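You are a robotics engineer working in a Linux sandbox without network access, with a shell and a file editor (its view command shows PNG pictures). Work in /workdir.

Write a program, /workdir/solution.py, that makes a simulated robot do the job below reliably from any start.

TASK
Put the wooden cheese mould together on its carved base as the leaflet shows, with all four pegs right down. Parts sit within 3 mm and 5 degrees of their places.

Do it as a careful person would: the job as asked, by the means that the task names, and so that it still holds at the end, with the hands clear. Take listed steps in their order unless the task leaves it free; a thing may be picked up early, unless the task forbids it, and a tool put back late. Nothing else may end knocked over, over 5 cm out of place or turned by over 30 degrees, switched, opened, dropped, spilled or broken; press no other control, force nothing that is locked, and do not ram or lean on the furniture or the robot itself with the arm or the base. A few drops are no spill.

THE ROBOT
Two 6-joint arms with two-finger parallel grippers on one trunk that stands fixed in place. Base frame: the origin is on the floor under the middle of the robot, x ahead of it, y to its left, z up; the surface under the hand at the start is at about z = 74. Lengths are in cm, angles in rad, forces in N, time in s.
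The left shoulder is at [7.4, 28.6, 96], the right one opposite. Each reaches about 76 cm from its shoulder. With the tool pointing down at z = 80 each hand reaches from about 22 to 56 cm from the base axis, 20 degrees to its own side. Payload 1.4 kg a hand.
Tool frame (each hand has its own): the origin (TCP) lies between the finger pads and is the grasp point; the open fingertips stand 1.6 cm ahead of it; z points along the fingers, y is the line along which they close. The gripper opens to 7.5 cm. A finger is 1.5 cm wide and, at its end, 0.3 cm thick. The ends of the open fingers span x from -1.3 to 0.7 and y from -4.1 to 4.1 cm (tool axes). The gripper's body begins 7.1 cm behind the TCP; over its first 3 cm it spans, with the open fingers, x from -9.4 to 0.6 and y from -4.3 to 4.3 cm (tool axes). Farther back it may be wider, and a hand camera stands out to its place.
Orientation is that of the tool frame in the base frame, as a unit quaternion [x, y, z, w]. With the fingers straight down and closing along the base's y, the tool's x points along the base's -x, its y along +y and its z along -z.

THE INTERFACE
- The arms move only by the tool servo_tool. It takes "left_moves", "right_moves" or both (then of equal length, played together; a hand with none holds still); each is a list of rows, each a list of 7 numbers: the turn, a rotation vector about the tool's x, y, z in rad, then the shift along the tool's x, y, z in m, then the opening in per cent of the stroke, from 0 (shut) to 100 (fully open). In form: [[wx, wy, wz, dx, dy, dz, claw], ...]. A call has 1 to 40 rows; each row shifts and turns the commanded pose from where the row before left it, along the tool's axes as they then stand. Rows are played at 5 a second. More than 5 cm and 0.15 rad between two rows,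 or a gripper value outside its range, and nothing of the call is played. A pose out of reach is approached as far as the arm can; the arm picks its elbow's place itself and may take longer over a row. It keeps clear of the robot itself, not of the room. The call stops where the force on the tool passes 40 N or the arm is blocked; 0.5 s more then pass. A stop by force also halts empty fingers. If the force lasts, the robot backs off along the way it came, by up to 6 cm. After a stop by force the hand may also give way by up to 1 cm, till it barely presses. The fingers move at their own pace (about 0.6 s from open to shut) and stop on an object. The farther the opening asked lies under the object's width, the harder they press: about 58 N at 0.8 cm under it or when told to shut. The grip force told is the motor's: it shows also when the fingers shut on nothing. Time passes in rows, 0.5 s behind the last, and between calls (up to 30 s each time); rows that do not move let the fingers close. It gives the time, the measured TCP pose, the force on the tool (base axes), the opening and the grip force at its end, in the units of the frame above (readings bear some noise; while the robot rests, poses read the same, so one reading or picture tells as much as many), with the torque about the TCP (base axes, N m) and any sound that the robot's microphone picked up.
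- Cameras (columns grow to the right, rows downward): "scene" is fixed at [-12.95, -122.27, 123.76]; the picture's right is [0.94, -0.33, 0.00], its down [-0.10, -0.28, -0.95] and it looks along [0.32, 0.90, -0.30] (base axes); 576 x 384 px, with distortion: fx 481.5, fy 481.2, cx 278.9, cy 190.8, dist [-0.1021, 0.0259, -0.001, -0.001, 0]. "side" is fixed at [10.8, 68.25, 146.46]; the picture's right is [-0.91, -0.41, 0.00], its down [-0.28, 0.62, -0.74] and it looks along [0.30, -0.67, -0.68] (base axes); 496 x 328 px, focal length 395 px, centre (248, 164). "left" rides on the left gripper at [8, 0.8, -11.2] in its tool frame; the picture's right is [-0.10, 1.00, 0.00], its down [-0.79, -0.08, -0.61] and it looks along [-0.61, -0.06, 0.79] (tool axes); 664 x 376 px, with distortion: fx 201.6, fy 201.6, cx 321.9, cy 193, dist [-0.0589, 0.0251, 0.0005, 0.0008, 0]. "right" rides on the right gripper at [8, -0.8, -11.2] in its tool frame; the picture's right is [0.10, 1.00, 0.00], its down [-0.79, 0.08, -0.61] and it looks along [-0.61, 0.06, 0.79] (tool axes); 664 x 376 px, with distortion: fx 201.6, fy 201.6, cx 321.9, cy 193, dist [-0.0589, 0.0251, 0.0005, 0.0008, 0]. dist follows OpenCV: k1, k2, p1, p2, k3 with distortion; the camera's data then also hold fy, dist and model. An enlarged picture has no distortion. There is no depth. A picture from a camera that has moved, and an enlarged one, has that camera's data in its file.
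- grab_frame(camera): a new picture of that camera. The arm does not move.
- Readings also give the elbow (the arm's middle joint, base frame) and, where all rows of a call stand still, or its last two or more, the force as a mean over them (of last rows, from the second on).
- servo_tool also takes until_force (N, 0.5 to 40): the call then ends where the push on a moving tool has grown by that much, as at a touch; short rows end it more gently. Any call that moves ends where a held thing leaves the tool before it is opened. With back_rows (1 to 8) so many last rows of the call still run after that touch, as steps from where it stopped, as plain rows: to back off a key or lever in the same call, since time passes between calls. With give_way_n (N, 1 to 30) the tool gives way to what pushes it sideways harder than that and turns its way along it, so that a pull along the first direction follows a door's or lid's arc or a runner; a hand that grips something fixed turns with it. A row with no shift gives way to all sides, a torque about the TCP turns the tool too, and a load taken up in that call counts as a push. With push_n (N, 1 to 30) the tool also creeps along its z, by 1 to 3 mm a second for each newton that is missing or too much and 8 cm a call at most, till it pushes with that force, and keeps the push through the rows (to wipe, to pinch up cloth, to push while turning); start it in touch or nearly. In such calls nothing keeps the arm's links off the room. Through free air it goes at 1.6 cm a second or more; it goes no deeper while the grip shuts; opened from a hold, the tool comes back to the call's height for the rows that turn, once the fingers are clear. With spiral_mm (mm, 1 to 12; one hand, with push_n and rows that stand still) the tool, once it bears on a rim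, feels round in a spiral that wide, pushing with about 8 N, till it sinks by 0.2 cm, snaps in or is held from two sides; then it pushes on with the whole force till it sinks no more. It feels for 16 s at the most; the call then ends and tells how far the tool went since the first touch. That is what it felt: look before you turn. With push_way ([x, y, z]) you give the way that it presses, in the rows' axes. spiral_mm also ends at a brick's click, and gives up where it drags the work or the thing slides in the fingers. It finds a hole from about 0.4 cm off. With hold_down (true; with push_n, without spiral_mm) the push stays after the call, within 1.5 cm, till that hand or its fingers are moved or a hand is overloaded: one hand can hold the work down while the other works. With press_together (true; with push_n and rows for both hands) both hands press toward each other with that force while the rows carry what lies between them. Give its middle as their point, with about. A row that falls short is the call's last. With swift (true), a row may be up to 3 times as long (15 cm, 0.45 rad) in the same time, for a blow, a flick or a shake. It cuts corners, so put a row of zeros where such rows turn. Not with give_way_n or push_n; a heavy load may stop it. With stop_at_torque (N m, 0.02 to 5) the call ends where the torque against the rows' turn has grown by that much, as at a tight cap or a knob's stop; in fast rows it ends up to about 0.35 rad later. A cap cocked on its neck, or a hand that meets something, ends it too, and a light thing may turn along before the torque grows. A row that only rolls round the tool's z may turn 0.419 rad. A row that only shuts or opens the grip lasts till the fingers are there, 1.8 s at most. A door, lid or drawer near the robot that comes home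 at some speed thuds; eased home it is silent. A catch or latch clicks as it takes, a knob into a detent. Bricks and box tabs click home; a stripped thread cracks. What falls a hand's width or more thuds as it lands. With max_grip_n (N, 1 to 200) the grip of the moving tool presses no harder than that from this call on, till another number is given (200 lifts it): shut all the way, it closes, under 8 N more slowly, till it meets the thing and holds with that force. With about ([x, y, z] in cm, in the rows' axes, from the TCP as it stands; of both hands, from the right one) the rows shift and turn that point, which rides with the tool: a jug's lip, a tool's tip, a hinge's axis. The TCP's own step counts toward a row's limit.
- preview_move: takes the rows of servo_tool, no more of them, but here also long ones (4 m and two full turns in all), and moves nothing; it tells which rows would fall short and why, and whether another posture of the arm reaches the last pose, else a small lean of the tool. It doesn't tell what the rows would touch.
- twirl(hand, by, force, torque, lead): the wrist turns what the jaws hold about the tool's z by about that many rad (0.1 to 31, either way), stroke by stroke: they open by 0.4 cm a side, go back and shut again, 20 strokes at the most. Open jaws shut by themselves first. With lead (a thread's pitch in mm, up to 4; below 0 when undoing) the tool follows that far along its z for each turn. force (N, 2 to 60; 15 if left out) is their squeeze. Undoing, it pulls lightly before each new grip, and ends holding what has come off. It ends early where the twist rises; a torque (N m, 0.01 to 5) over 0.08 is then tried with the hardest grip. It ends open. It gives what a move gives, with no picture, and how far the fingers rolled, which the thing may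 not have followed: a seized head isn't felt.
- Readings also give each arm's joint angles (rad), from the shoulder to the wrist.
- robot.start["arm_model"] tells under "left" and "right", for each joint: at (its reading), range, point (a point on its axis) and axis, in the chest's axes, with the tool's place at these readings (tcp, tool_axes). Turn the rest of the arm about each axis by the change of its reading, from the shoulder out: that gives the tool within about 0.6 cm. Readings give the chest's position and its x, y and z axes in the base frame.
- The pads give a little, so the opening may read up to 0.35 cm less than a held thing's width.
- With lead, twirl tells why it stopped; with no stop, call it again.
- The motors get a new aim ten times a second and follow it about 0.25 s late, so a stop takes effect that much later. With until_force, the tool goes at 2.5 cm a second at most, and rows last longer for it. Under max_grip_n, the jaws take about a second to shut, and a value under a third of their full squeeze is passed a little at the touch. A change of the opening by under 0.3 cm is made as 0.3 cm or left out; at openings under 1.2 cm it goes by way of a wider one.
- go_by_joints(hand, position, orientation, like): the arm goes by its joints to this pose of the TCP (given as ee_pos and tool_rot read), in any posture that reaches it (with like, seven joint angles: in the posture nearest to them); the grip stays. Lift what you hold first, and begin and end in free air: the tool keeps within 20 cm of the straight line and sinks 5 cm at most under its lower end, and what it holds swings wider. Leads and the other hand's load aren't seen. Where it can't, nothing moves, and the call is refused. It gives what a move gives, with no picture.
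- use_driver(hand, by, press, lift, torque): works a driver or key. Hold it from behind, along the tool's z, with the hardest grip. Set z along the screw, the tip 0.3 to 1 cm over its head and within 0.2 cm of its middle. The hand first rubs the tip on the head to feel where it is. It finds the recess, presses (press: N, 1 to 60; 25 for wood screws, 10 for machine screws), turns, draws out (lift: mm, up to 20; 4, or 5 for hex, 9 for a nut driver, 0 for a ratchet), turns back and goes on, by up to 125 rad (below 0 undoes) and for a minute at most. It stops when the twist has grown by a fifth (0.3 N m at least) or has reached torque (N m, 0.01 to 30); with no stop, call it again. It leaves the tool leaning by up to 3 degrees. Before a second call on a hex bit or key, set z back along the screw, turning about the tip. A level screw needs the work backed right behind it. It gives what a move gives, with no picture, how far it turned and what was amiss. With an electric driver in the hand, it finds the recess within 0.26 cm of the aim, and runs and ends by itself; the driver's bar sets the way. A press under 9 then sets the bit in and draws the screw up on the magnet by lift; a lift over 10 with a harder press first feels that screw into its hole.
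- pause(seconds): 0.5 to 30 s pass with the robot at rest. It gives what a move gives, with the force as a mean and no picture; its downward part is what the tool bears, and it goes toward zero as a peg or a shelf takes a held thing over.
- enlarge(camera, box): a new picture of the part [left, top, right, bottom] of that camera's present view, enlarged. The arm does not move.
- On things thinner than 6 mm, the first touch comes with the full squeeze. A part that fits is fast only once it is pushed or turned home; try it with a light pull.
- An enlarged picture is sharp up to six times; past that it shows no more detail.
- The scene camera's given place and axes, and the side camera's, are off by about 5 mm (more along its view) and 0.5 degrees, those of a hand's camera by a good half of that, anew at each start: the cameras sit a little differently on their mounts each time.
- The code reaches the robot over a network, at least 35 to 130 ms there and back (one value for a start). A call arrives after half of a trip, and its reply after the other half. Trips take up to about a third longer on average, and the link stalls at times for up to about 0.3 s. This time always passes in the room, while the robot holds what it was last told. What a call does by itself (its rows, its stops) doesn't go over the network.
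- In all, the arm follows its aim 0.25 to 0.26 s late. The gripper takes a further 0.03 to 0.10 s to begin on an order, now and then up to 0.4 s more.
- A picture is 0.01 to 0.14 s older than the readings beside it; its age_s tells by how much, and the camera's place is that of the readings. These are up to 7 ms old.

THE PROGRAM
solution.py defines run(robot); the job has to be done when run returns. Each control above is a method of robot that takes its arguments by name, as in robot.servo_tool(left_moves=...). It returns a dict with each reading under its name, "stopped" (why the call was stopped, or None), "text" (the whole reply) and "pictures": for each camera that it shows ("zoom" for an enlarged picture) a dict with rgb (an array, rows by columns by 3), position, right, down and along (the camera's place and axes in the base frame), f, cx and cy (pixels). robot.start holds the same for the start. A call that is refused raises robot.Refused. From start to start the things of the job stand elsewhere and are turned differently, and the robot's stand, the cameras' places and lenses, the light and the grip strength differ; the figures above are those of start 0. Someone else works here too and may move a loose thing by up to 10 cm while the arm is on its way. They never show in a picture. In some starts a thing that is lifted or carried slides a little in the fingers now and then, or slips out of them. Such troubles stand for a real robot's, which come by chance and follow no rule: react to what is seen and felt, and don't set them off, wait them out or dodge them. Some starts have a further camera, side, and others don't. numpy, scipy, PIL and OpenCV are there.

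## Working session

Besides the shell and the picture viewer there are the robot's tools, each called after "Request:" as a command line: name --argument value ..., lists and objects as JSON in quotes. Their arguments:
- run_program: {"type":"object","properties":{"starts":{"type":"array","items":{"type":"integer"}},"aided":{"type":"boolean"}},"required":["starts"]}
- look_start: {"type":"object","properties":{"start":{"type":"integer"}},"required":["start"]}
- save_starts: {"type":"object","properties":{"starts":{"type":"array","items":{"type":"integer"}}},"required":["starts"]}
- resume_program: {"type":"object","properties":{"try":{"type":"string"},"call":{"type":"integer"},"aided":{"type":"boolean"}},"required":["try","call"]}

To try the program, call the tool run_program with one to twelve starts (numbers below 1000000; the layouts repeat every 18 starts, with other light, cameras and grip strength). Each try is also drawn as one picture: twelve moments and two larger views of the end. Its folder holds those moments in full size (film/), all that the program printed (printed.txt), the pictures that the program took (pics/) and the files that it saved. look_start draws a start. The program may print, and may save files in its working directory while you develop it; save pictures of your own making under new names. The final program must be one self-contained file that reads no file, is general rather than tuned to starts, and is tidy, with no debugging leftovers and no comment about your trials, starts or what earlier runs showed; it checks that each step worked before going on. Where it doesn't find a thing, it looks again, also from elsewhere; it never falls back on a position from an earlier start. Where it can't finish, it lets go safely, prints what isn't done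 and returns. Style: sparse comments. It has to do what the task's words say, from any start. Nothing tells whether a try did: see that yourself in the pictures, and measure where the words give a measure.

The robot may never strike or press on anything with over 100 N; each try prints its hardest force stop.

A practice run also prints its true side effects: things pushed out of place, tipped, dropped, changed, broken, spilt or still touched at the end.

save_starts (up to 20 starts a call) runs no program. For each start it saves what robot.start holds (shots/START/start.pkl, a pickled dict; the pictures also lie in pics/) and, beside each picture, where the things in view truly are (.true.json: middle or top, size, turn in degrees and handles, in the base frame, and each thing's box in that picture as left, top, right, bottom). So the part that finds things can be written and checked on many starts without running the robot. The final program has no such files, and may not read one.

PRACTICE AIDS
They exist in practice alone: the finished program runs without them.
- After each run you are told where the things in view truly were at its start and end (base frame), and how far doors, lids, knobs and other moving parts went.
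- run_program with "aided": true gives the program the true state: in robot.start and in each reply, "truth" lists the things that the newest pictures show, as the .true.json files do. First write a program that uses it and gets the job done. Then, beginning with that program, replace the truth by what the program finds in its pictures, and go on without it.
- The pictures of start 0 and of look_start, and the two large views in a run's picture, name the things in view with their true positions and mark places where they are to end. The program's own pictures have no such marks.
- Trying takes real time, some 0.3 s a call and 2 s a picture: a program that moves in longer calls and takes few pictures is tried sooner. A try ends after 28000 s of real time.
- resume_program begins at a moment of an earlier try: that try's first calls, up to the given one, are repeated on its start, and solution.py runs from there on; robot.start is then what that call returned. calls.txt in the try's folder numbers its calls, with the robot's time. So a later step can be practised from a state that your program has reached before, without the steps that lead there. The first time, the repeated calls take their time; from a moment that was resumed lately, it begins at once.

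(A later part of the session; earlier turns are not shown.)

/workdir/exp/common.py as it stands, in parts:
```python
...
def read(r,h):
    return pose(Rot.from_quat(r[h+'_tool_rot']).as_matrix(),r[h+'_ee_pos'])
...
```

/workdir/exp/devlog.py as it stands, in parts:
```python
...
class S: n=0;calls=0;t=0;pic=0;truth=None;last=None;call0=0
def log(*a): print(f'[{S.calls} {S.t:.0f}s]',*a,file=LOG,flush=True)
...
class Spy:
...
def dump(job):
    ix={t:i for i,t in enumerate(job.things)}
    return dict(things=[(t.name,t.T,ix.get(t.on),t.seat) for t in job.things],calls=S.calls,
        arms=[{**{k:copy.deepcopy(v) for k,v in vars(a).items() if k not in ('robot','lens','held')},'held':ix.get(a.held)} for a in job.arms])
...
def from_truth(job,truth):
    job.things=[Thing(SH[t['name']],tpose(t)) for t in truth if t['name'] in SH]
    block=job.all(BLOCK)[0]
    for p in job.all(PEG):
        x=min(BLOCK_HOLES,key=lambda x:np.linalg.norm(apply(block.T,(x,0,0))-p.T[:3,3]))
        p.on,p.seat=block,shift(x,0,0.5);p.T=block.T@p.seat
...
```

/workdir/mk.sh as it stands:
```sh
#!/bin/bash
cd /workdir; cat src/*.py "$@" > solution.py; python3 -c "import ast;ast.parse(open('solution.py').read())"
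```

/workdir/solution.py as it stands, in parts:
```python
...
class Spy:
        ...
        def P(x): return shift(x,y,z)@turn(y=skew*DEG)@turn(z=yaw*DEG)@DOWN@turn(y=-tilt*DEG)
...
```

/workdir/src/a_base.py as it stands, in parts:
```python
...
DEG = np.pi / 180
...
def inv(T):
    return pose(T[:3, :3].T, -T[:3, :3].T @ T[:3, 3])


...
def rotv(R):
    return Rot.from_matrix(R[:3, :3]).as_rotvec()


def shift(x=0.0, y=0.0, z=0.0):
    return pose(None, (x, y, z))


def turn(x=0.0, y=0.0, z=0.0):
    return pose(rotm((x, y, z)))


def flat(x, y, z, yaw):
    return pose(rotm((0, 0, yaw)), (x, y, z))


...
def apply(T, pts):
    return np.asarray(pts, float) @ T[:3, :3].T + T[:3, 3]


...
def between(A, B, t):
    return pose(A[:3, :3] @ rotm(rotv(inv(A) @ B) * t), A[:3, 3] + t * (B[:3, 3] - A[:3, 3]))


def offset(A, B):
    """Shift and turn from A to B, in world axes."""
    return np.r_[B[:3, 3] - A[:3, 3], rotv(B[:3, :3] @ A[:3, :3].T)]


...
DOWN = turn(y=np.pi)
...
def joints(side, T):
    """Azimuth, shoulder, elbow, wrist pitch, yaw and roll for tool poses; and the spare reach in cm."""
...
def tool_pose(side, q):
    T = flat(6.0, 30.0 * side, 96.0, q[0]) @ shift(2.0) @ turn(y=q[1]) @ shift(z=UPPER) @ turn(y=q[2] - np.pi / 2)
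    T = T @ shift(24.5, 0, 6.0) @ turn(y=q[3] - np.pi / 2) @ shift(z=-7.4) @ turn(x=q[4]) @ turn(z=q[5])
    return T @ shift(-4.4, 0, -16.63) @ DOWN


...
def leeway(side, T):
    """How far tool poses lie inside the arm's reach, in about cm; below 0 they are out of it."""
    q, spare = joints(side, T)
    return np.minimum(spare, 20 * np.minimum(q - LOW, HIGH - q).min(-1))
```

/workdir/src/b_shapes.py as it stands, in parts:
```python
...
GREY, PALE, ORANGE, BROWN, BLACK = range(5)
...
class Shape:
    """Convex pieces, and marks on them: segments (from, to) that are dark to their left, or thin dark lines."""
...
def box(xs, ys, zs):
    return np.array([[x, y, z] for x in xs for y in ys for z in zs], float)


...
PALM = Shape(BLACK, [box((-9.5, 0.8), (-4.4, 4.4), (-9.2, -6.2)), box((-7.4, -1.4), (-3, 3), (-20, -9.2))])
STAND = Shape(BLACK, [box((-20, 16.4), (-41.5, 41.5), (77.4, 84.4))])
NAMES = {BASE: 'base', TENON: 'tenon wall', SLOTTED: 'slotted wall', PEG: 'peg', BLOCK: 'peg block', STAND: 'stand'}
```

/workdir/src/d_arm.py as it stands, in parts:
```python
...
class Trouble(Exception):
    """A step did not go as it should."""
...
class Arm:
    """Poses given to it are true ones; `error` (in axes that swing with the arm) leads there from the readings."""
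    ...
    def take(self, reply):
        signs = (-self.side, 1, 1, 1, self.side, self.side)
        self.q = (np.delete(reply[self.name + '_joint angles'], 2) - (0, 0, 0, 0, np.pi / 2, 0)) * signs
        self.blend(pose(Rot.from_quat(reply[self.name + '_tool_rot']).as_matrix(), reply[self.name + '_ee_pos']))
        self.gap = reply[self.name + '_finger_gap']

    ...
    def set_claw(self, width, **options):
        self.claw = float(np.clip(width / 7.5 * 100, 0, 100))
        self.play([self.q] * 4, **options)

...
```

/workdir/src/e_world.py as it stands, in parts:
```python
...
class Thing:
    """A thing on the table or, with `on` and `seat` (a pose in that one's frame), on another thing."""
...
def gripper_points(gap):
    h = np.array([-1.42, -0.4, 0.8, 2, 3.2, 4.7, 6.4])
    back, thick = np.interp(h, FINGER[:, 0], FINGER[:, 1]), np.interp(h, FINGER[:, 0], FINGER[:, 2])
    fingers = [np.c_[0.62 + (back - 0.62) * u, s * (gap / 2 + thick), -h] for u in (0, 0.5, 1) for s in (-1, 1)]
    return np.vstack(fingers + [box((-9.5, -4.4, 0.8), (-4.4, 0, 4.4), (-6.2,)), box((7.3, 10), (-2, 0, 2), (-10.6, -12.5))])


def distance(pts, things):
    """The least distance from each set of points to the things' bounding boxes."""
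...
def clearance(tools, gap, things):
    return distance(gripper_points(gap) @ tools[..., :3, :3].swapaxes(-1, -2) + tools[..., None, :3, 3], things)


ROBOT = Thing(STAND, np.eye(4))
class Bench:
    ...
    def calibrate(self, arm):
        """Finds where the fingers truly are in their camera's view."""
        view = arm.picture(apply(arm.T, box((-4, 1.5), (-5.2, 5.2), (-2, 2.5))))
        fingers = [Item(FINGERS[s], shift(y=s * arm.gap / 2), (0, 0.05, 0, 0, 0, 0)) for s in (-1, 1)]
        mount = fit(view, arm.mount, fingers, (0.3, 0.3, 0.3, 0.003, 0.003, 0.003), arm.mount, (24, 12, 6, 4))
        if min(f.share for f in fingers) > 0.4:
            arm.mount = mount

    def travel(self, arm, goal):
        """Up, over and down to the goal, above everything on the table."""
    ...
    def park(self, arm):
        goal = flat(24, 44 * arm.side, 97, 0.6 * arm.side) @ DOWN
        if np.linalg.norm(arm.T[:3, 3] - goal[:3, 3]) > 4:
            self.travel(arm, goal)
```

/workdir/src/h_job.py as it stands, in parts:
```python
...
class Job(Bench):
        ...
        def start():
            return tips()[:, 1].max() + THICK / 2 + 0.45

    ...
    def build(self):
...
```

```bash
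cd /workdir && cat dev.py | head -60; cat > t20.py <<'EOF'
exec(open('dev.py').read())
import pickle
f=open('runs/026_start3/states.pkl','rb')
while True:
    try: tag,st=pickle.load(f)
    except EOFError: break
    a=st['arms'][0];print(tag,st['calls']);print(a['read'][:3].round(3),'\ncmd',a['command'][:3].round(3),a['q']/DEG,a['claw'],a['gap'],clearance(a['command'],3.2,[ROBOT]))
EOF
python3 t20.py
```

```text
import pickle,sys,json,glob
exec(open('/workdir/src/a_base.py').read())
exec(open('/workdir/exp/common.py').read())
from scipy.optimize import least_squares
from scipy.ndimage import map_coordinates
def proj(p,Xc): return np.c_[Xc[:,0]/Xc[:,2]*p['f']+p['cx'],Xc[:,1]/Xc[:,2]*p['f']+p['cy']]
def pnp(p,X,uv):
    K=np.array([[p['f'],0,p['cx']],[0,p['f'],p['cy']],[0,0,1]])
    ok,r,t=cv2.solvePnP(np.array(X,float),np.array(uv,float),K,None,flags=cv2.SOLVEPNP_SQPNP)
    r,t=cv2.solvePnPRefineLM(np.array(X,float),np.array(uv,float),K,None,r,t)
    return pose(rotm(r),t.ravel())
def rect(p,T,o,ax,ay,ru,rv,s=50):
    u=np.arange(ru[0],ru[1],1/s);v=np.arange(rv[1],rv[0],-1/s)
    U,V=np.meshgrid(u,v)
    X=np.array(o)+U.reshape(-1,1)*np.array(ax)+V.reshape(-1,1)*np.array(ay)
    uv=proj(p,apply(T,X)).astype(np.float32)
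    im=cv2.remap(np.ascontiguousarray(p['rgb']),uv[:,0].reshape(U.shape),uv[:,1].reshape(U.shape),cv2.INTER_CUBIC)
    for a in range(int(np.ceil(ru[0])),int(ru[1])+1):
        x=int(round((a-ru[0])*s));cv2.line(im,(x,0),(x,12),(0,0,255),1);cv2.putText(im,str(a),(x+2,24),0,.4,(0,0,255))
    for a in range(int(np.ceil(rv[0])),int(rv[1])+1):
        y=int(round((rv[1]-a)*s));cv2.line(im,(0,y),(12,y),(0,0,255),1);cv2.putText(im,str(a),(14,y+4),0,.4,(0,0,255))
    return im
def save(f,im): cv2.imwrite(f,np.ascontiguousarray(im[...,::-1]))
def start(s): return pickle.load(open(f'/workdir/shots/{s}/start.pkl','rb'))
def ray(p,uv):
    K=np.array([[p['f'],0,p['cx']],[0,p.get('fy',p['f']),p['cy']],[0,0,1]])
    n=cv2.undistortPoints(np.array([[uv]],float),K,np.array(p.get('dist',[0]*5),float))[0,0]
    C=campose(p);d=C[:3,:3]@np.r_[n,1];return C[:3,3],d/np.linalg.norm(d)
def tri(rays):
    A=sum(np.eye(3)-np.outer(d,d) for o,d in rays);b=sum((np.eye(3)-np.outer(d,d))@o for o,d in rays)
    return np.linalg.solve(A,b)
def truth(s):
    th={}
    for f in glob.glob(f'/workdir/shots/{s}/pics/*.true.json'):
        for t in json.load(open(f))['things']: th[(t['name'],tuple(t['centre']))]=t
    return [t for k,t in sorted(th.items())]
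for _f in ('b_shapes','c_fit'): exec(open(f'/workdir/src/{_f}.py').read())
def draw(view,C,items,scale=1):
    im=cv2.resize(view.rgb,None,fx=scale,fy=scale,interpolation=cv2.INTER_CUBIC)
    poses=[it.T if it.rides else inv(C)@it.T for it in items]
    X,own,uv,n,kind,step,dark,w=outline(view,items,poses)
    if len(X)<1: return im
    off,suit=edge_candidates(view,uv,n,kind,step,dark,4)
    good=(suit*(np.abs(off)<1.6)).max(1)>0.15
    for p,g in zip(uv,good): cv2.circle(im,tuple(np.round(((p+.5)*scale-.5)*8).astype(int)),8,(0,255,0) if g else (255,0,255),-1,cv2.LINE_AA,3)
    return im
def tile(ims,cols):
    ims=list(ims)
    while len(ims)%cols: ims.append(np.zeros_like(ims[0]))
    return np.vstack([np.hstack(ims[i:i+cols]) for i in range(0,len(ims),cols)])
def tpose(t):
    y=t['yaw']+(90 if t['name']=='slotted wall' else 0)
    return flat(t['centre'][0],t['centre'][1],t['foot_top_z'][0],y*DEG)
SH={'carved mould base':BASE,'tenon wall':TENON,'slotted wall':SLOTTED,'mould peg':PEG,'peg block':BLOCK}
for _f in ('d_arm','e_world','g_plan'): exec(open(f'/workdir/src/{_f}.py').read())
np.set_printoptions(precision=2,suppress=True,linewidth=200)
def things_of(truth):
    th=[Thing(SH[t['name']],tpose(t)) for t in truth if t['name'] in SH]
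    block=[t for t in th if t.shape is BLOCK][0]
    for p in th:
('move',) 2
[[-1.    0.01  0.01 31.54]
 [ 0.01  1.    0.01 11.55]
 [-0.01  0.01 -1.   95.68]] 
cmd [[-1.    0.01  0.01 31.53]
 [ 0.01  1.    0.01 11.54]
 [-0.01  0.01 -1.   95.68]] [-32.02  17.54  89.46  72.89   0.71  31.62] 100.0 7.5 17.531273511483985
('look', 'left', 1, 2.2, None) 4
[[-0.05  0.98 -0.19 20.4 ]
 [ 0.97  0.01 -0.24 23.66]
 [-0.24 -0.2  -0.95 87.07]] 
cmd [[-0.02  0.98 -0.21 20.2 ]
 [ 0.97 -0.03 -0.25 23.64]
 [-0.25 -0.21 -0.94 84.36]] [-20.13 -11.17 139.82  57.19 -17.2  -68.99] 42.66666666666667 3.2 1.6875687491293512
('look', 'left', 1, 0.6, None) 6
[[-0.05  0.96 -0.26 19.61]
 [ 0.97 -0.01 -0.25 24.19]
 [-0.24 -0.26 -0.93 84.78]] 
cmd [[-0.02  0.96 -0.27 19.73]
 [ 0.97 -0.04 -0.24 24.14]
 [-0.24 -0.26 -0.93 82.44]] [-18.24  -6.19 142.55  53.84 -18.35 -72.2 ] 42.66666666666667 3.2 1.1650712506805405
```

```bash
cd /workdir && cat > exp/e17.py <<'EOF'
def run(robot):
    job=Job(Spy(robot));from_truth(job,robot.start['truth'])
    f=Arm.play
    def play(self,qs,**o):
        f(self,qs,**o);log(len(qs),S.reply['text'][:400].replace('\n',' | '),[k for k in S.reply if 'short' in k]);log(offset(self.read,self.command))
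        if S.calls>5: raise Trouble('x')
    Arm.play=play
    for a in job.arms: job.calibrate(a)
    try: job.build()
    except Trouble as e: pass
    arm=job.arms[0]
    for k in range(2):
        T=shift(4+k,0,4)@arm.read
        r=job.robot.go_by_joints(hand='left',position=list(map(float,T[:3,3])),orientation=list(map(float,Rot.from_matrix(T[:3,:3]).as_quat())))
        arm.take(r);log(r['text'][:300],offset(arm.read,T))
EOF
./mk.sh exp/devlog.py exp/e17.py
```

```text
(no output)
```

Request:
run_program --starts '[3]' --aided true

```text
start 3: the program ran to its end; ended at 15 s after 8 calls; force stops 0; side effects: none; picture: runs/028_start3/film.png
truly, at the start (base frame, cm): carved mould base middle [44.2, -3.0, 75.0], turned 127.0 degrees; tenon wall middle [19.0, 22.0, 77.0], turned -92.0 degrees; slotted wall middle [26.9, 25.9, 77.0], turned 29.0 degrees; tenon wall middle [24.4, -29.3, 77.0], turned -89.0 degrees; slotted wall middle [42.1, -29.3, 77.0], turned 70.0 degrees; mould peg middle [22.8, -3.6, 78.0], turned -92.0 degrees; mould peg middle [22.7, -7.6, 78.0], turned -92.0 degrees; mould peg middle [22.6, -11.6, 78.0], turned -92.0 degrees; mould peg middle [22.5, -15.6, 78.0], turned -92.0 degrees; peg block middle [22.6, -9.6, 75.6], turned -92.0 degrees; leaflet middle [72.4, -15.8, 87.3], turned -93.0 degrees
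truly, at the end (base frame, cm): carved mould base middle [44.2, -3.0, 75.0], turned 127.0 degrees; tenon wall middle [19.0, 22.0, 77.0], turned -92.0 degrees; slotted wall middle [26.9, 25.9, 77.0], turned 29.0 degrees; tenon wall middle [24.4, -29.3, 77.0], turned -89.0 degrees; slotted wall middle [42.1, -29.3, 77.0], turned 70.0 degrees; mould peg middle [22.8, -3.6, 78.0], turned -92.0 degrees; mould peg middle [22.7, -7.6, 78.0], turned -92.0 degrees; mould peg middle [22.6, -11.6, 78.0], turned -92.0 degrees; mould peg middle [22.5, -15.6, 78.0], turned -92.0 degrees; peg block middle [22.6, -9.6, 75.6], turned -92.0 degrees
```

```bash
cd /workdir && cut -c1-600 runs/028_start3/log.txt
```

```text
[1 0s] cal left [0.08 0.29 0.04 0.13 0.02 0.07]
[2 0s] cal right [ 0.10  0.03 -0.94  0.21  0.07 -0.01]
[2 0s] MOVE tenon wall [19.00 22.00] seat [ 0.00 -5.82] risk 6.0 left skew 12 hold [-1.68  0.00  4.98] tilt 15 yaw -53
[3 6s] 15 t: 5.5 | left_ee_pos: [31.54, 11.56, 95.68] | left_tool_rot: [0.004, 1.0, 0.005, 0.004] | left_force: [0.1, -0.5, -0.5] | left_ft_torque: [-0.02, -0.05, 0.02] | left_finger_gap: 7.5 | left_gripper_force: 0.2 | left_joint angles: [0.559, 0.307, 0.0, 1.562, 1.272, 1.583, 0.552] | left_elbow: [14.5, 24.69, 121.21] | right_ee_pos: [24.06, -43.99, 97.15] | right_tool_rot: [0.296, 0.955, -0.003, 0.004] | right_force: [0.3, 0 []
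[3 6s] [-0.05 -0.01 -0.15  0.01  0.01  0.00]
[4 11s] 27 t: 10.7 | left_ee_pos: [20.4, 23.67, 87.04] | left_tool_rot: [0.689, 0.708, -0.157, 0.016] | left_force: [0.2, -0.6, 0.3] | left_ft_torque: [0.05, 0.03, 0.0] | left_finger_gap: 3.2 | left_gripper_force: 0.0 | left_joint angles: [0.351, -0.194, 0.0, 2.442, 0.998, 1.271, -1.208] | left_elbow: [3.1, 31.09, 121.9] | left hand out of reach, approached as far as the arm can: row 22 (row 22: the arm would meet the robot's []
[4 11s] [-0.20 -0.03 -2.68 -0.02  0.01 -0.03]
[5 11s] look left tenon wall 0.64 [ 18.97  22.50 -92.80] err [-0.35] [ 0.82 -3.21] f 361 
[6 13s] 9 t: 13.3 | left_ee_pos: [19.56, 24.16, 84.78] | left_tool_rot: [0.691, 0.7, -0.182, -0.007] | left_force: [-0.3, 0.4, 0.2] | left_ft_torque: [0.05, -0.02, 0.03] | left_finger_gap: 3.2 | left_gripper_force: 0.0 | left_joint angles: [0.321, -0.11, 0.0, 2.489, 0.942, 1.251, -1.265] | left_elbow: [5.2, 30.3, 122.19] | right_ee_pos: [24.05, -43.99, 97.13] | right_tool_rot: [0.297, 0.955, -0.003, 0.004] | right_force: [0.4, 0 []
[6 13s] [ 0.16 -0.02 -2.33 -0.00  0.00 -0.03]
[7 14s] t: 14.2
left_ee_pos: [24.02, 23.74, 88.58]
left_tool_rot: [0.689, 0.703, -0.176, 0.011]
left_force: [-0.9, -0.4, -0.2]
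left_ft_torque: [-0.01, 0.01, 0.05]
left_finger_gap: 3.2
left_gripper_force: 0.1
left_joint angles: [0.274, -0.047, 0.0, 2.257, 1.089, 1.253, -1.302]
left_elbow: [6.71, 29.8, 122.4] [-0.46  0.43  0.22  0.01  0.03 -0.01]
[8 15s] t: 15.2
left_ee_pos: [29.34, 23.3, 92.47]
left_tool_rot: [0.689, 0.705, -0.17, 0.026]
left_force: [-0.9, -1.1, -0.5]
left_ft_torque: [-0.02, 0.01, 0.02]
left_finger_gap: 3.2
left_gripper_force: 0.0
left_joint angles: [0.232, 0.075, 0.0, 1.962, 1.239, 1.253, -1.337]
left_elbow: [9.88, 29.09, 122.29]
 [-0.32  0.43  0.09  0.01  0.03 -0.01]
```

```bash
cd /workdir && cat > exp/e17.py <<'EOF'
def run(robot):
    job=Job(Spy(robot));from_truth(job,robot.start['truth'])
    f=Arm.play
    def play(self,qs,**o):
        f(self,qs,**o)
        if 'reach' in S.reply['text']:
            log([k for k in S.reply],[l for l in S.reply['text'].splitlines() if 'reach' in l])
            for q in qs: T=tool_pose(1,q);log(q/DEG,T[:3,3],'%.1f %.1f'%(clearance(T,3.2,[ROBOT]),leeway(1,T)))
            raise Trouble('x')
    Arm.play=play
    for a in job.arms: job.calibrate(a)
    try: job.build()
    except Trouble as e: pass
EOF
./mk.sh exp/devlog.py exp/e17.py
```

```text
(no output)
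```

Request:
run_program --starts '[3,13]' --aided true

```text
start 3: the program ran to its end; ended at 10 s after 4 calls; force stops 0; side effects: none; picture: runs/029_start3/film.png
truly, at the start (base frame, cm): carved mould base middle [44.2, -3.0, 75.0], turned 127.0 degrees; tenon wall middle [19.0, 22.0, 77.0], turned -92.0 degrees; slotted wall middle [26.9, 25.9, 77.0], turned 29.0 degrees; tenon wall middle [24.4, -29.3, 77.0], turned -89.0 degrees; slotted wall middle [42.1, -29.3, 77.0], turned 70.0 degrees; mould peg middle [22.8, -3.6, 78.0], turned -92.0 degrees; mould peg middle [22.7, -7.6, 78.0], turned -92.0 degrees; mould peg middle [22.6, -11.6, 78.0], turned -92.0 degrees; mould peg middle [22.5, -15.6, 78.0], turned -92.0 degrees; peg block middle [22.6, -9.6, 75.6], turned -92.0 degrees; leaflet middle [72.4, -15.8, 87.3], turned -93.0 degrees
truly, at the end (base frame, cm): carved mould base middle [44.2, -3.0, 75.0], turned 127.0 degrees; tenon wall middle [19.0, 22.0, 77.0], turned -92.0 degrees; slotted wall middle [26.9, 25.9, 77.0], turned 29.0 degrees; tenon wall middle [24.4, -29.3, 77.0], turned -89.0 degrees; slotted wall middle [42.1, -29.3, 77.0], turned 70.0 degrees; mould peg middle [22.8, -3.6, 78.0], turned -92.0 degrees; mould peg middle [22.7, -7.6, 78.0], turned -92.0 degrees; mould peg middle [22.6, -11.6, 78.0], turned -92.0 degrees; mould peg middle [22.5, -15.6, 78.0], turned -92.0 degrees; peg block middle [22.6, -9.6, 75.6], turned -92.0 degrees

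start 13: the program ran to its end; ended at 11 s after 4 calls; force stops 0; side effects: none; picture: runs/029_start13/film.png
truly, at the start (base frame, cm): carved mould base middle [41.8, -1.0, 75.0], turned -79.0 degrees; tenon wall middle [19.6, 13.8, 77.0], turned 90.0 degrees; slotted wall middle [37.9, 21.8, 77.0], turned 132.0 degrees; tenon wall middle [31.9, -41.8, 77.0], turned -111.0 degrees; slotted wall middle [38.6, -21.1, 77.0], turned 70.0 degrees; mould peg middle [25.2, 13.5, 78.0], turned -91.0 degrees; mould peg middle [25.1, 9.5, 78.0], turned -91.0 degrees; mould peg middle [25.1, 5.5, 78.0], turned -91.0 degrees; mould peg middle [25.0, 1.5, 78.0], turned -91.0 degrees; peg block middle [25.1, 7.5, 75.6], turned -91.0 degrees; leaflet middle [69.4, 4.7, 87.3], turned -97.0 degrees
truly, at the end (base frame, cm): carved mould base middle [41.8, -1.0, 75.0], turned -79.0 degrees; tenon wall middle [19.6, 13.8, 77.0], turned 90.0 degrees; slotted wall middle [37.9, 21.8, 77.0], turned 132.0 degrees; tenon wall middle [31.9, -41.8, 77.0], turned -111.0 degrees; slotted wall middle [38.6, -21.1, 77.0], turned 70.0 degrees; mould peg middle [25.2, 13.5, 78.0], turned -91.0 degrees; mould peg middle [25.1, 9.5, 78.0], turned -91.0 degrees; mould peg middle [25.1, 5.5, 78.0], turned -91.0 degrees; mould peg middle [25.0, 1.5, 78.0], turned -91.0 degrees; peg block middle [25.1, 7.5, 75.6], turned -91.0 degrees
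```

```bash
cd /workdir && cut -c1-1200 runs/029_start3/log.txt; tail -n 12 runs/029_start13/log.txt;  grep reach runs/029_start13/log.txt | cut -c500-1200
```

```text
[1 0s] cal left [0.08 0.29 0.04 0.13 0.02 0.07]
[2 0s] cal right [ 0.10  0.03 -0.94  0.21  0.08 -0.01]
[2 0s] MOVE tenon wall [19.00 22.00] seat [ 0.00 -5.82] risk 6.0 left skew 12 hold [-1.68  0.00  4.98] tilt 15 yaw -53
[4 10s] ['stopped', 'text', 't', 'left_ee_pos', 'left_tool_rot', 'left_force', 'left_ft_torque', 'left_finger_gap', 'left_gripper_force', 'left_joint angles', 'left_elbow', 'left hand out of reach, approached as far as the arm can', 'right_ee_pos', 'right_tool_rot', 'right_force', 'right_ft_torque', 'right_finger_gap', 'right_gripper_force', 'right_joint angles', 'right_elbow', "left joints allow a turn about the tool's z of", 'chest position', 'chest axes', 'truth', 'pictures'] ["left hand out of reach, approached as far as the arm can: row 22 (row 22: the arm would meet the robot's body; short by 0.3 cm and 0.035 rad)"]
[4 10s] [-32.02  17.54  89.46  72.89   0.71  31.61] [31.54 11.55 95.68] 17.5 5.3
[4 10s] [-31.17  15.30  91.68  71.93  -0.33  28.30] [31.17 12.23 95.96] 17.4 5.6
[4 10s] [-30.78  14.40  93.32  71.41  -0.93  24.98] [30.77 12.77 95.77] 16.9 5.8
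[4 10s] [-30.33  13.34  95.24  70.81  -1.63  21.11] [30.32 13.39 95.55] 16.3 6.0
[4 10s] [-29.81  12.14  97.41  70.13  -2.42  16.73] [29.81 14.09 95.28] 15.6 6.2
[4 10s] [-29.24  10.81  99.81  69.38  -3.30  11.87] [29.25 14.85 94.97] 14.9 6.5
[4 10s] [-28.62   9.37 102.43  68.56  -4.25   6.58] [28.66 15.66 94.60] 14.1 6.8
[4 10s] [-27.96   7.83 105.22  67.68  -5.27   0.94] [28.03 16.50 94.19] 13.3 7.1
[4 10s] [-27.26   6.21 108.15  66.76  -6.34  -4.99] [27.38 17.35 93.72] 12.4 7.4
[4 10s] [-26.54   4.53 111.19  65.80  -7.45 -11.13] [26.71 18.19 93.21] 11.5 7.7
[4 10s] [-25.80   2.82 114.29  64.83  -8.59 -17.40] [26.04 19.00 92.66] 10.6 8.1
[4 10s] [-25.06   1.09 117.42  63.85  -9.73 -23.72] [25.37 19.77 92.07] 9.6 8.4
[4 10s] [-24.32  -0.62 120.52  62.88 -10.86 -29.99] [24.71 20.48 91.45] 8.7 8.8
[4 10s] [-23.60  -2.30 123.56  61.92 -11.97 -36.13] [24.06 21.12 90.82] 7.7 9.1
[4 10s] [-22.90  -3.92 126.49  61.00 -13.04 -42.06] [23.43 21.68 90.19] 6.8 9.4
[4 10s] [-22.24  -5.46 129.29  60.13 -14.06 -47.70] [22.84 22.16 89.57] 5.9 9.7
[4 10s] [-21.62  -6.90 131.90  59.30 -15.01 -52.99] [22.27 22.57 88.97] 5.1 10.0
[4 10s] [-21.05  -8.23 134.31  58.55 -15.89 -57.85] [21.75 22.90 88.40] 4.3 10.3
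[4 10s] [-20.53  -9.43 136.48  57.87 -16.69 -62.24] [21.28 23.16 87.89] 3.6 10.5
[4 10s] [-20.08 -10.49 138.39  57.27 -17.38 -66.10] [20.86 23.37 87.43] 3.0 10.7
[4 10s] [-19.69 -11.39 140.03  56.75 -17.98 -69.42] [20.49 23.52 87.03] 2.5 10.9
[4 10s] [-19.37 -12.14 141.39  56.33 -18.48 -72.16] [20.19 23.64 86.70] 2.0 11.0
[4 10s] [-19.37  -7.97 143.18  53.06 -18.48 -72.16] [19.72 23.80 84.93] 1.2 11.0
[4 10s] [-19.37  -6.29 144.87  49.70 -18.48 -72.16] [19.68 23.82 83.79] 1.1 10.4
[4 10s] [-19.37  -6.29 144.87  49.70 -18.48 -72.16] [19.68 23.82 83.79] 1.1 10.4
[4 10s] [-19.37  -6.29 144.87  49.70 -18.48 -72.16] [19.68 23.82 83.79] 1.1 10.4
[4 10s] [-19.89  -7.50 144.01  50.24 -17.94 -71.59] [20.20 23.64 84.36] 1.7 10.7
[4 11s] [-39.66   9.20 115.17  60.08  -6.89 -25.70] [24.42 14.60 89.42] 7.1 9.7
[4 11s] [-41.71   8.90 116.97  59.10  -7.46 -29.39] [23.56 14.32 88.84] 6.0 10.1
[4 11s] [-43.59   8.63 118.63  58.19  -7.98 -32.80] [22.77 14.10 88.30] 5.1 10.4
[4 11s] [-45.30   8.38 120.13  57.37  -8.46 -35.87] [22.06 13.92 87.82] 4.2 10.7
[4 11s] [-46.79   8.17 121.44  56.66  -8.87 -38.56] [21.43 13.79 87.40] 3.5 10.9
[4 11s] [-48.04   7.99 122.54  56.06  -9.22 -40.83] [20.90 13.68 87.05] 2.9 11.1
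[4 11s] [-49.06   7.84 123.44  55.57  -9.50 -42.66] [20.47 13.61 86.76] 2.4 11.3
[4 11s] [-49.06  11.77 124.79  52.98  -9.50 -42.66] [20.15 13.99 84.76] 1.6 12.2
[4 11s] [-49.06  13.12 126.05  50.38  -9.50 -42.66] [20.12 14.01 83.68] 1.6 13.1
[4 11s] [-49.06  13.12 126.05  50.38  -9.50 -42.66] [20.12 14.01 83.68] 1.6 13.1
[4 11s] [-49.06  13.12 126.05  50.38  -9.50 -42.66] [20.12 14.01 83.68] 1.6 13.1
[4 11s] [-48.54  11.90 125.19  50.92  -8.96 -42.09] [20.74 13.80 84.38] 2.2 12.9
 of reach, approached as far as the arm can: row 20 (row 20: the arm would meet the robot's body; short by 1.9 cm and 0.052 rad)"]
```

```bash
cd /workdir && cat > exp/e16.py <<'EOF'
import re
def run(robot):
    r=Spy(robot);job=Job(r);out=[]
    arm=job.arms[0];rng=np.random.default_rng(0)
    job.park(job.arms[1])
    def row(A,B,claw):
        s=inv(A)@B;return [*map(float,rotv(s)),*map(float,s[:3,3]/100),claw]
    for gap in (3.2,2.2):
      arm.set_claw(gap);job.travel(arm,flat(30,16,90,-0.7)@DOWN);arm.set_claw(gap)
      n=0
      while n<110:
        y=rng.uniform(0,36);yaw=rng.choice([-90,90,rng.uniform(-140,140)])+rng.normal(0,8);tilt=rng.uniform(-15,35);skew=rng.uniform(-5,30);z=rng.choice([79,rng.uniform(78,89)])
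        top=rng.random()<.2
        R=turn(y=skew*DEG)@turn(z=yaw*DEG)@DOWN@turn(y=-tilt*DEG)
        if top: x=rng.uniform(14,18);Ts=[shift(x,y,v)@R for v in np.arange(96,80,-.15)]
        else: Ts=[shift(v,y,z)@R for v in np.arange(34,12,-.15)]
        Ts=np.array(Ts);c=clearance(Ts,gap,[Thing(Shape(BLACK,[box((-20,16.4),(-41.5,41.5),(79,86))]),np.eye(4))])
        k=np.argmax(c<2.5)
        if c.min()>-1 or k<1: continue
        Ts=Ts[k:k+38]
        if leeway(1,Ts).min()<2: continue
        n+=1;P=[arm.command,shift(3,0,3)@Ts[0],*Ts]
        p=r.preview_move(left_moves=[row(a,b,arm.claw) for a,b in zip(P,P[1:])])
        m=re.search(r'[Rr]ows? (\d+)',p['text'])
        k=int(m.group(1))-3 if m else 99
        out.append((gap,arm.gap,(y,yaw,tilt,skew,z,top),Ts,k,p['text'][p['text'].find('('):][:100]))
    pickle.dump(out,open('log.pkl','wb'))
EOF
./mk.sh exp/devlog.py exp/e16.py
```

```text
(no output)
```

Request:
run_program --starts '[0]'

```text
start 0: the program crashed; ended at 11 s after 4 calls; force stops 0; side effects: none; picture: runs/030_start0/film.png
truly, at the start (base frame, cm): carved mould base middle [41.7, -7.4, 75.0], turned 173.0 degrees; tenon wall middle [23.1, 23.0, 77.0], turned -56.0 degrees; slotted wall middle [44.5, 29.7, 77.0], turned 178.0 degrees; tenon wall middle [30.8, -44.8, 77.0], turned -21.0 degrees; slotted wall middle [33.1, -26.1, 77.0], turned -121.0 degrees; mould peg middle [21.9, -0.7, 78.0], turned -89.0 degrees; mould peg middle [22.0, -4.7, 78.0], turned -89.0 degrees; mould peg middle [22.1, -8.7, 78.0], turned -89.0 degrees; mould peg middle [22.1, -12.7, 78.0], turned -89.0 degrees; peg block middle [22.0, -6.7, 75.6], turned -89.0 degrees; leaflet middle [67.3, -5.7, 87.3], turned -92.0 degrees
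truly, at the end (base frame, cm): carved mould base middle [41.7, -7.4, 75.0], turned 173.0 degrees; tenon wall middle [23.1, 23.0, 77.0], turned -56.0 degrees; slotted wall middle [44.5, 29.7, 77.0], turned 178.0 degrees; tenon wall middle [30.8, -44.8, 77.0], turned -21.0 degrees; slotted wall middle [33.1, -26.1, 77.0], turned -121.0 degrees; mould peg middle [21.9, -0.7, 78.0], turned -89.0 degrees; mould peg middle [22.0, -4.7, 78.0], turned -89.0 degrees; mould peg middle [22.1, -8.7, 78.0], turned -89.0 degrees; mould peg middle [22.1, -12.7, 78.0], turned -89.0 degrees; peg block middle [22.0, -6.7, 75.6], turned -89.0 degrees; leaflet middle [67.3, -5.7, 87.3], turned -92.0 degrees
Traceback (most recent call last):
  File "solution.py", line 1327, in run
    Ts=np.array(Ts);c=clearance(Ts,gap,[Thing(Shape(BLACK,[box((-20,16.4),(-41.5,41.5),(79,86))]),np.eye(4))])
                                        ~~~~~^^^^^^^^^^^^^^^^^^^^^^^^^^^^^^^^^^^^^^^^^^^^^^^^^^^^^^^^^^^^^^^
  File "solution.py", line 654, in __init__
    self.shape, self.name, self.T, self.on, self.seat = shape, NAMES[shape], T, on, seat
                                                               ~~~~~^^^^^^^
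KeyError: <<run_path>.Shape object at 0x7f8c2b1a1750>
```

```bash
cd /workdir && sed -i 's/(77.4, 84.4))\])/(79, 86))])/' src/b_shapes.py && sed -i 's/\[Thing(Shape(BLACK.*np.eye(4))\])$/[ROBOT])/' exp/e16.py && grep -n "clearance" exp/e16.py && ./mk.sh exp/devlog.py exp/e16.py
```

```text
17:        Ts=np.array(Ts);c=clearance(Ts,gap,[ROBOT])
```

Request:
run_program --starts '[0]' --aided true

```text
start 0: the program ran to its end; ended at 36 s after 227 calls; force stops 0; side effects: none; picture: runs/031_start0/film.png
truly, at the start (base frame, cm): carved mould base middle [41.7, -7.4, 75.0], turned 173.0 degrees; tenon wall middle [23.1, 23.0, 77.0], turned -56.0 degrees; slotted wall middle [44.5, 29.7, 77.0], turned 178.0 degrees; tenon wall middle [30.8, -44.8, 77.0], turned -21.0 degrees; slotted wall middle [33.1, -26.1, 77.0], turned -121.0 degrees; mould peg middle [21.9, -0.7, 78.0], turned -89.0 degrees; mould peg middle [22.0, -4.7, 78.0], turned -89.0 degrees; mould peg middle [22.1, -8.7, 78.0], turned -89.0 degrees; mould peg middle [22.1, -12.7, 78.0], turned -89.0 degrees; peg block middle [22.0, -6.7, 75.6], turned -89.0 degrees; leaflet middle [67.3, -5.7, 87.3], turned -92.0 degrees
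truly, at the end (base frame, cm): carved mould base middle [41.7, -7.4, 75.0], turned 173.0 degrees; tenon wall middle [23.1, 23.0, 77.0], turned -56.0 degrees; slotted wall middle [44.5, 29.7, 77.0], turned 178.0 degrees; tenon wall middle [30.8, -44.8, 77.0], turned -21.0 degrees; slotted wall middle [33.1, -26.1, 77.0], turned -121.0 degrees; mould peg middle [21.9, -0.7, 78.0], turned -89.0 degrees; mould peg middle [22.0, -4.7, 78.0], turned -89.0 degrees; mould peg middle [22.1, -8.7, 78.0], turned -89.0 degrees; mould peg middle [22.1, -12.7, 78.0], turned -89.0 degrees; peg block middle [22.0, -6.7, 75.6], turned -89.0 degrees; leaflet middle [67.3, -5.7, 87.3], turned -92.0 degrees
```

```bash
cd /workdir && cat > t21.py <<'EOF'
exec(open('dev.py').read())
D=pickle.load(open('runs/031_start0/log.pkl','rb'))
import collections
print(collections.Counter((t[t.find(':'):][:30],min(max(k,0),1) if k<99 else 99) for g,ga,p,Ts,k,t in D))
ok=[(g,p,between(Ts[k-1],Ts[k],.5)) for g,ga,p,Ts,k,t in D if 0<k<99 and 'body' in t]
c=np.array([clearance(T,g,[ROBOT]) for g,p,T in ok]);print(len(ok),np.percentile(c,[0,5,25,50,75,95,100]))
for (g,p,T),cc in sorted(zip(ok,c),key=lambda v:v[1])[::6]:
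    P=apply(T,gripper_points(g));d=distance(P[:,None],[ROBOT]);i=d.argmin()
    print(g,np.array(p,float),'%.2f'%cc,gripper_points(g)[i],P[i])
print([(g,np.array(p,float),t[:60]) for g,ga,p,Ts,k,t in D if k<=0][:8])
EOF
python3 t21.py
```

```text
Counter({(': the arm would meet the robot', 1): 210, (': the arm would meet the robot', 0): 7, ('h', 99): 3})
210 [-0.93 -0.67 -0.23 -0.07  0.04  0.16  2.2 ]
2.2 [24.22 78.05 12.88  2.39 79.    0.  ] -0.93 [ 0.8  4.4 -6.2] [15.47 23.01 85.06]
2.2 [ 24.    95.73 -13.11  -0.98  79.     0.  ] -0.73 [-9.5  4.4 -6.2] [15.67 34.16 82.79]
2.2 [ 13.34 -92.11  26.4   19.73  79.     0.  ] -0.64 [ 0.8 -4.4 -6.2] [15.76 16.97 85.33]
3.2 [ 30.84 -94.06   4.    -4.54  79.     0.  ] -0.48 [-9.5 -4.4 -6.2] [15.92 22.13 85.43]
3.2 [ 20.19 -87.01  -5.59  -1.83  79.     0.  ] -0.43 [ 0.8 -4.4 -6.2] [15.97 20.15 85.1 ]
2.2 [34.3  86.23 25.85  5.38 79.    0.  ] -0.38 [ 0.8  4.4 -6.2] [16.02 31.18 84.64]
3.2 [  4.58 -93.71  28.15  14.75  79.     0.  ] -0.35 [ 0.8 -4.4 -6.2] [16.05  8.49 84.98]
2.2 [  30.28 -119.99  -13.96   20.04   80.22    0.  ] -0.29 [-9.5  -3.05 -4.7 ] [16.11 22.83 85.03]
3.2 [ 14.95 -96.43 -11.07  17.84  79.     0.  ] -0.25 [-9.5 -4.4 -6.2] [16.15  5.   84.76]
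2.2 [  6.79 -89.01  34.19  -3.34  79.     1.  ] -0.22 [ 0.62 -1.34  1.42] [14.83  6.49 85.78]
2.2 [  9.28 -96.67  12.82  -2.64  79.     0.  ] -0.20 [-4.4 -4.4 -6.2] [15.85  6.9  85.8 ]
2.2 [ 29.2  -80.3   -0.19  20.39  79.     0.  ] -0.17 [ 0.62 -1.52  0.4 ] [16.23 29.56 79.19]
2.2 [33.67 85.18  0.76 18.74 86.72  0.  ] -0.15 [0.62 1.34 1.42] [16.25 33.19 85.81]
2.2 [ 34.57 -21.71   8.07  11.37  84.85   0.  ] -0.13 [ 0.62 -1.34  1.42] [16.27 33.47 83.56]
2.2 [  1.66 -99.5    5.09  12.08  79.     0.  ] -0.12 [-9.5  -3.05 -4.7 ] [16.28 -6.76 85.34]
2.2 [35.31 82.69 -5.77 26.46 78.9   0.  ] -0.10 [0.62 1.52 0.4 ] [16.3  34.85 79.31]
3.2 [ 24.18 -44.46  11.13  20.98  79.     0.  ] -0.09 [ 0.62 -2.02  0.4 ] [16.31 23.11 79.16]
2.2 [29.81 95.23 -6.   24.85 79.    0.  ] -0.08 [-9.5  4.4 -6.2] [15.99 39.47 85.92]
2.2 [  17.33 -108.53   15.12   18.98   81.25    1.  ] -0.06 [0.62 1.34 1.42] [15.41 17.13 85.94]
3.2 [  1.17 -88.12  13.21   1.69  86.43   0.  ] -0.04 [ 0.62 -2.02  0.4 ] [16.27  1.62 85.96]
3.2 [  13.62 -102.52    3.87   19.8    79.      1.  ] -0.03 [ 0.62 -1.84  1.42] [14.92 14.53 85.97]
2.2 [ 21.65 -89.54  29.95  15.65  79.     1.  ] -0.02 [0.62 1.34 1.42] [15.19 21.49 85.98]
3.2 [ 22.83 -84.58   0.9   19.88  79.     0.  ] -0.01 [ 0.62 -2.02  0.4 ] [16.39 23.25 79.32]
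2.2 [ 12.22 -96.41  31.47   6.35  81.52   1.  ] -0.00 [ 0.62 -1.34  1.42] [15.29 12.16 86.  ]
2.2 [33.35 74.48  5.32 15.63 85.61  0.  ] 0.01 [0.62 1.34 1.42] [16.41 33.24 84.58]
2.2 [ 12.93 -97.38  18.32  23.76  84.08   1.  ] 0.02 [0.62 1.34 1.42] [16.06 12.9  86.02]
2.2 [29.09 88.72  3.65 14.26 79.    0.  ] 0.04 [ 0.8  4.4 -6.2] [15.85 27.99 86.04]
2.2 [ 23.89 -87.79  -2.68  22.13  79.     0.  ] 0.05 [ 0.62 -1.52  0.4 ] [16.45 24.47 79.24]
3.2 [ 14.35 -86.15  -5.02  14.66  79.     0.  ] 0.06 [-4.4 -4.4 -6.2] [16.46  9.14 85.63]
3.2 [ 31.77 -84.46  25.07  24.18  86.41   0.  ] 0.07 [ 0.62 -1.84  1.42] [16.47 31.55 85.74]
2.2 [ 13.09 -82.83  -7.83  22.85  82.83   0.  ] 0.09 [ 0.62 -1.34  1.42] [16.49 13.72 82.17]
2.2 [ 29.54 -92.41  24.04  13.26  84.69   0.  ] 0.12 [ 0.62 -1.34  1.42] [16.52 29.59 83.49]
3.2 [   7.18 -107.63   16.46   27.45   79.      0.  ] 0.13 [-1.37 -2.02  0.4 ] [16.53  6.43 80.09]
2.2 [ 27.72 100.59   6.02   5.36  84.97   0.  ] 0.15 [-1.37  1.52  0.4 ] [16.55 28.83 84.88]
3.2 [27.81 69.84 22.38 11.44 81.58  0.  ] 0.24 [ 0.62  3.06 -3.2 ] [16.64 27.19 84.95]
[(3.2, array([ 18.  , -31.5 ,  32.45,  11.1 ,  86.34,   0.  ]), "(row 2: the arm would meet the robot's body; short by 4.1 cm"), (3.2, array([20.68, 92.23, -7.4 , 15.65, 85.66,  1.  ]), "(row 2: the arm would meet the robot's body; short by 0.8 cm"), (3.2, array([ 29.71, -17.5 ,  32.1 ,  -1.08,  86.46,   1.  ]), "(row 1: the arm would meet the robot's body; short by 8.1 cm"), (3.2, array([29.95, -8.03, 22.75, 19.11, 85.54,  0.  ]), "(row 2: the arm would meet the robot's body; short by 3.8 cm"), (2.2, array([26.47, -6.69,  2.41, 24.28, 79.  ,  1.  ]), "(row 2: the arm would meet the robot's body; short by 1.6 cm"), (2.2, array([32.65, 50.52, 20.25, 13.97, 79.  ,  1.  ]), "(row 2: the arm would meet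 the robot's body; short by 0.4 cm"), (2.2, array([33.29, 92.34, 20.55, 13.1 , 79.8 ,  1.  ]), "(row 2: the arm would meet the robot's body; short by 1.0 cm")]
```

```bash
cd /workdir && cat >> t21.py <<'EOF'
print()
for (g,p,T),cc in sorted(zip(ok,c),key=lambda v:-v[1])[:12]:
    P=apply(T,gripper_points(g));d=distance(P[:,None],[ROBOT]);i=d.argmin()
    print(g,np.array(p,float),'%.2f'%cc,gripper_points(g)[i],P[i],T[:3,3],joints(1,T)[0]/DEG)
for g,ga,p,Ts,k,t in D:
    if k<=0: print(Ts[0][:3,3],joints(1,Ts[0])[0]/DEG,joints(1,shift(3,0,3)@Ts[0])[0]/DEG,t[:70])
EOF
python3 t21.py | tail -n 20
```

```text
3.2 [28.83  5.13 17.76 26.98 78.72  0.  ] 2.20 [0.62 2.02 0.4 ] [18.54 30.81 78.5 ] [19.38 28.83 78.72] [ -3.5   10.06 147.16  32.14   1.     8.34]
2.2 [ 33.24 -94.62  -0.37  -1.7   82.02   0.  ] 0.38 [-5.   -2.56 -3.2 ] [16.78 28.44 85.1 ] [19.83 33.24 82.02] [ -5.5  -21.86 160.71  39.46   0.53 -89.12]
3.2 [ 22.35 -87.11 -11.23   8.28  81.6    0.  ] 0.27 [-4.44 -3.55 -4.7 ] [16.67 16.91 85.77] [19.38 22.35 81.6 ] [-43.56   9.22 140.23  44.65   2.12 -44.11]
2.2 [  0.44 -94.32  -8.41  -4.83  82.5    0.  ] 0.26 [-9.5  -3.05 -4.7 ] [16.66 -9.39 85.43] [20.73  0.44 82.5 ] [-70.47  35.08  97.19  53.87   7.91 -23.07]
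3.2 [   3.71 -105.68   13.31   -4.05   80.64    0.  ] 0.25 [-4.44 -3.55 -4.7 ] [16.65  1.56 85.92] [21.33  3.71 80.64] [-62.37  16.34 127.67  24.43  -5.56 -43.2 ]
3.2 [27.81 69.84 22.38 11.44 81.58  0.  ] 0.24 [ 0.62  3.06 -3.2 ] [16.64 27.19 84.95] [19.53 27.81 81.58] [-14.95  -7.16 151.57  44.45  19.34  84.18]
3.2 [  0.48 -98.3   33.01  -3.8   79.     0.  ] 0.23 [-4.44 -3.55 -4.7 ] [16.63 -0.16 85.1 ] [20.73  0.48 79.  ] [-59.23  14.98 139.85  -3.04 -17.18 -35.84]
3.2 [29.66 90.98 19.56 26.95 87.05  1.  ] 0.23 [0.62 1.84 1.42] [14.65 29.52 86.23] [16.99 29.66 86.77] [ -5.35  -1.37 138.48  71.75  17.04  96.01]
3.2 [  21.89 -105.63   27.01    8.57   79.      0.  ] 0.17 [-5.   -3.06 -3.2 ] [16.57 19.82 84.62] [19.53 21.89 79.  ] [-15.18   1.8  152.91  33.88 -29.25 -90.7 ]
2.2 [  20.67 -104.7     3.96   27.49   79.      0.  ] 0.16 [-1.37 -1.52  0.4 ] [16.56 19.7  79.57] [18.33 20.67 79.  ] [-32.74  18.4  137.27  46.89 -18.28 -74.69]
2.2 [ 33.82 -95.97   5.1   19.02  79.85   0.  ] 0.16 [-0.44 -1.34  1.42] [16.56 33.4  79.01] [18.33 33.82 79.85] [  3.04   4.24 149.73  45.81  -4.05 -98.86]
2.2 [ 27.72 100.59   6.02   5.36  84.97   0.  ] 0.15 [-1.37  1.52  0.4 ] [16.55 28.83 84.88] [18.33 27.72 84.97] [  1.33 -23.38 152.84  56.87   6.07  99.32]
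[20.5  18.   86.34] [-34.91 -27.36 152.94  31.08  -3.78   5.85] [-29.66 -22.96 143.34  36.68  -5.85   1.  ] (row 2: the arm would meet the robot's body; short by 4.1 cm and 0.0 r
[15.25 20.68 90.3 ] [-11.98 -24.27 144.55  73.27 -10.39 103.98] [ -9.82 -18.48 134.03  78.36  -9.88 101.85] (row 2: the arm would meet the robot's body; short by 0.8 cm and 0.0 r
[14.95 29.71 90.  ] [ 18.34 -72.27 155.56  68.67 -18.43 -31.29] [ 10.45 -60.98 148.8   62.1  -14.59 -24.1 ] (row 1: the arm would meet the robot's body; short by 8.1 cm and 0.314
[19.75 29.95 85.54] [  0.95 -17.22 147.9   45.94  -3.15  -8.36] [  0.81 -12.95 137.44  52.12  -3.15  -8.22] (row 2: the arm would meet the robot's body; short by 3.8 cm and 0.0 r
[14.13 26.47 90.  ] [-12.15  -6.35 137.34  70.39  -4.77   4.61] [-10.48  -2.64 126.54  77.61  -4.17   3.06] (row 2: the arm would meet the robot's body; short by 1.6 cm and 0.0 r
[14.69 32.65 90.15] [  6.7  -35.33 146.2   68.04  15.48  41.76] [  5.36 -27.91 136.02  71.18  15.5   43.16] (row 2: the arm would meet the robot's body; short by 0.4 cm and 0.0 r
[14.14 33.29 90.3 ] [  7.41 -29.93 144.35  76.73  22.15  84.73] [  5.95 -23.12 133.89  80.95  21.86  86.28] (row 2: the arm would meet the robot's body; short by 1.0 cm and 0.0 r
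```

```bash
cd /workdir && cat >> t21.py <<'EOF'
print()
def ax(T,g):
    P=apply(T,gripper_points(g));d=np.hypot(P[:,0]-6,P[:,1]-30);i=d.argmin();return round(d[i],2),P[i],gripper_points(g)[i]
print('ok');[print(*v) for v in sorted((ax(T,g) for g,p,T in ok),key=lambda v:v[0])[:8]]
print('bad')
for g,ga,p,Ts,k,t in D:
    if k<=0: print(*ax(Ts[0],g),*ax(shift(3,0,3)@Ts[0],g)[:1],t[:60])
EOF
python3 t21.py | tail -n 17
```

```text
ok
4.97 [10.92 29.28 91.51] [ 10.   -2.  -12.5]
5.1 [11.09 29.68 90.84] [ 10.    2.  -10.6]
5.55 [10.14 26.3  91.83] [ 10.    2.  -10.6]
5.97 [10.52 26.1  98.85] [ 10.   -2.  -10.6]
6.09 [12.   31.06 90.44] [ 10.   -2.  -10.6]
6.81 [12.49 32.08 92.76] [ 0.8 -4.4 -6.2]
7.04 [13.04 29.77 94.14] [ 0.8  4.4 -6.2]
7.06 [12.7  27.77 94.68] [ 0.8  4.4 -6.2]
bad
4.53 [ 9.85 27.61 93.71] [ 10.    2.  -12.5] 7.12 (row 2: the arm would meet the robot's body; short by 4.1 cm
6.01 [11.96 30.72 96.34] [-9.5  4.4 -6.2] 8.99 (row 2: the arm would meet the robot's body; short by 0.8 cm
3.31 [ 2.98 31.36 94.88] [  7.3  -2.  -10.6] 1.36 (row 1: the arm would meet the robot's body; short by 8.1 cm
2.85 [ 8.84 29.94 97.43] [ 10.   -2.  -12.5] 5.84 (row 2: the arm would meet the robot's body; short by 3.8 cm
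3.1 [  9.08  29.68 103.44] [ 10.    2.  -10.6] 6.09 (row 2: the arm would meet the robot's body; short by 1.6 cm
4.89 [ 8.5  25.8  99.34] [  7.3   2.  -10.6] 6.92 (row 2: the arm would meet the robot's body; short by 0.4 cm
5.23 [11.22 30.19 96.65] [ 0.8  4.4 -6.2] 8.23 (row 2: the arm would meet the robot's body; short by 1.0 cm
```

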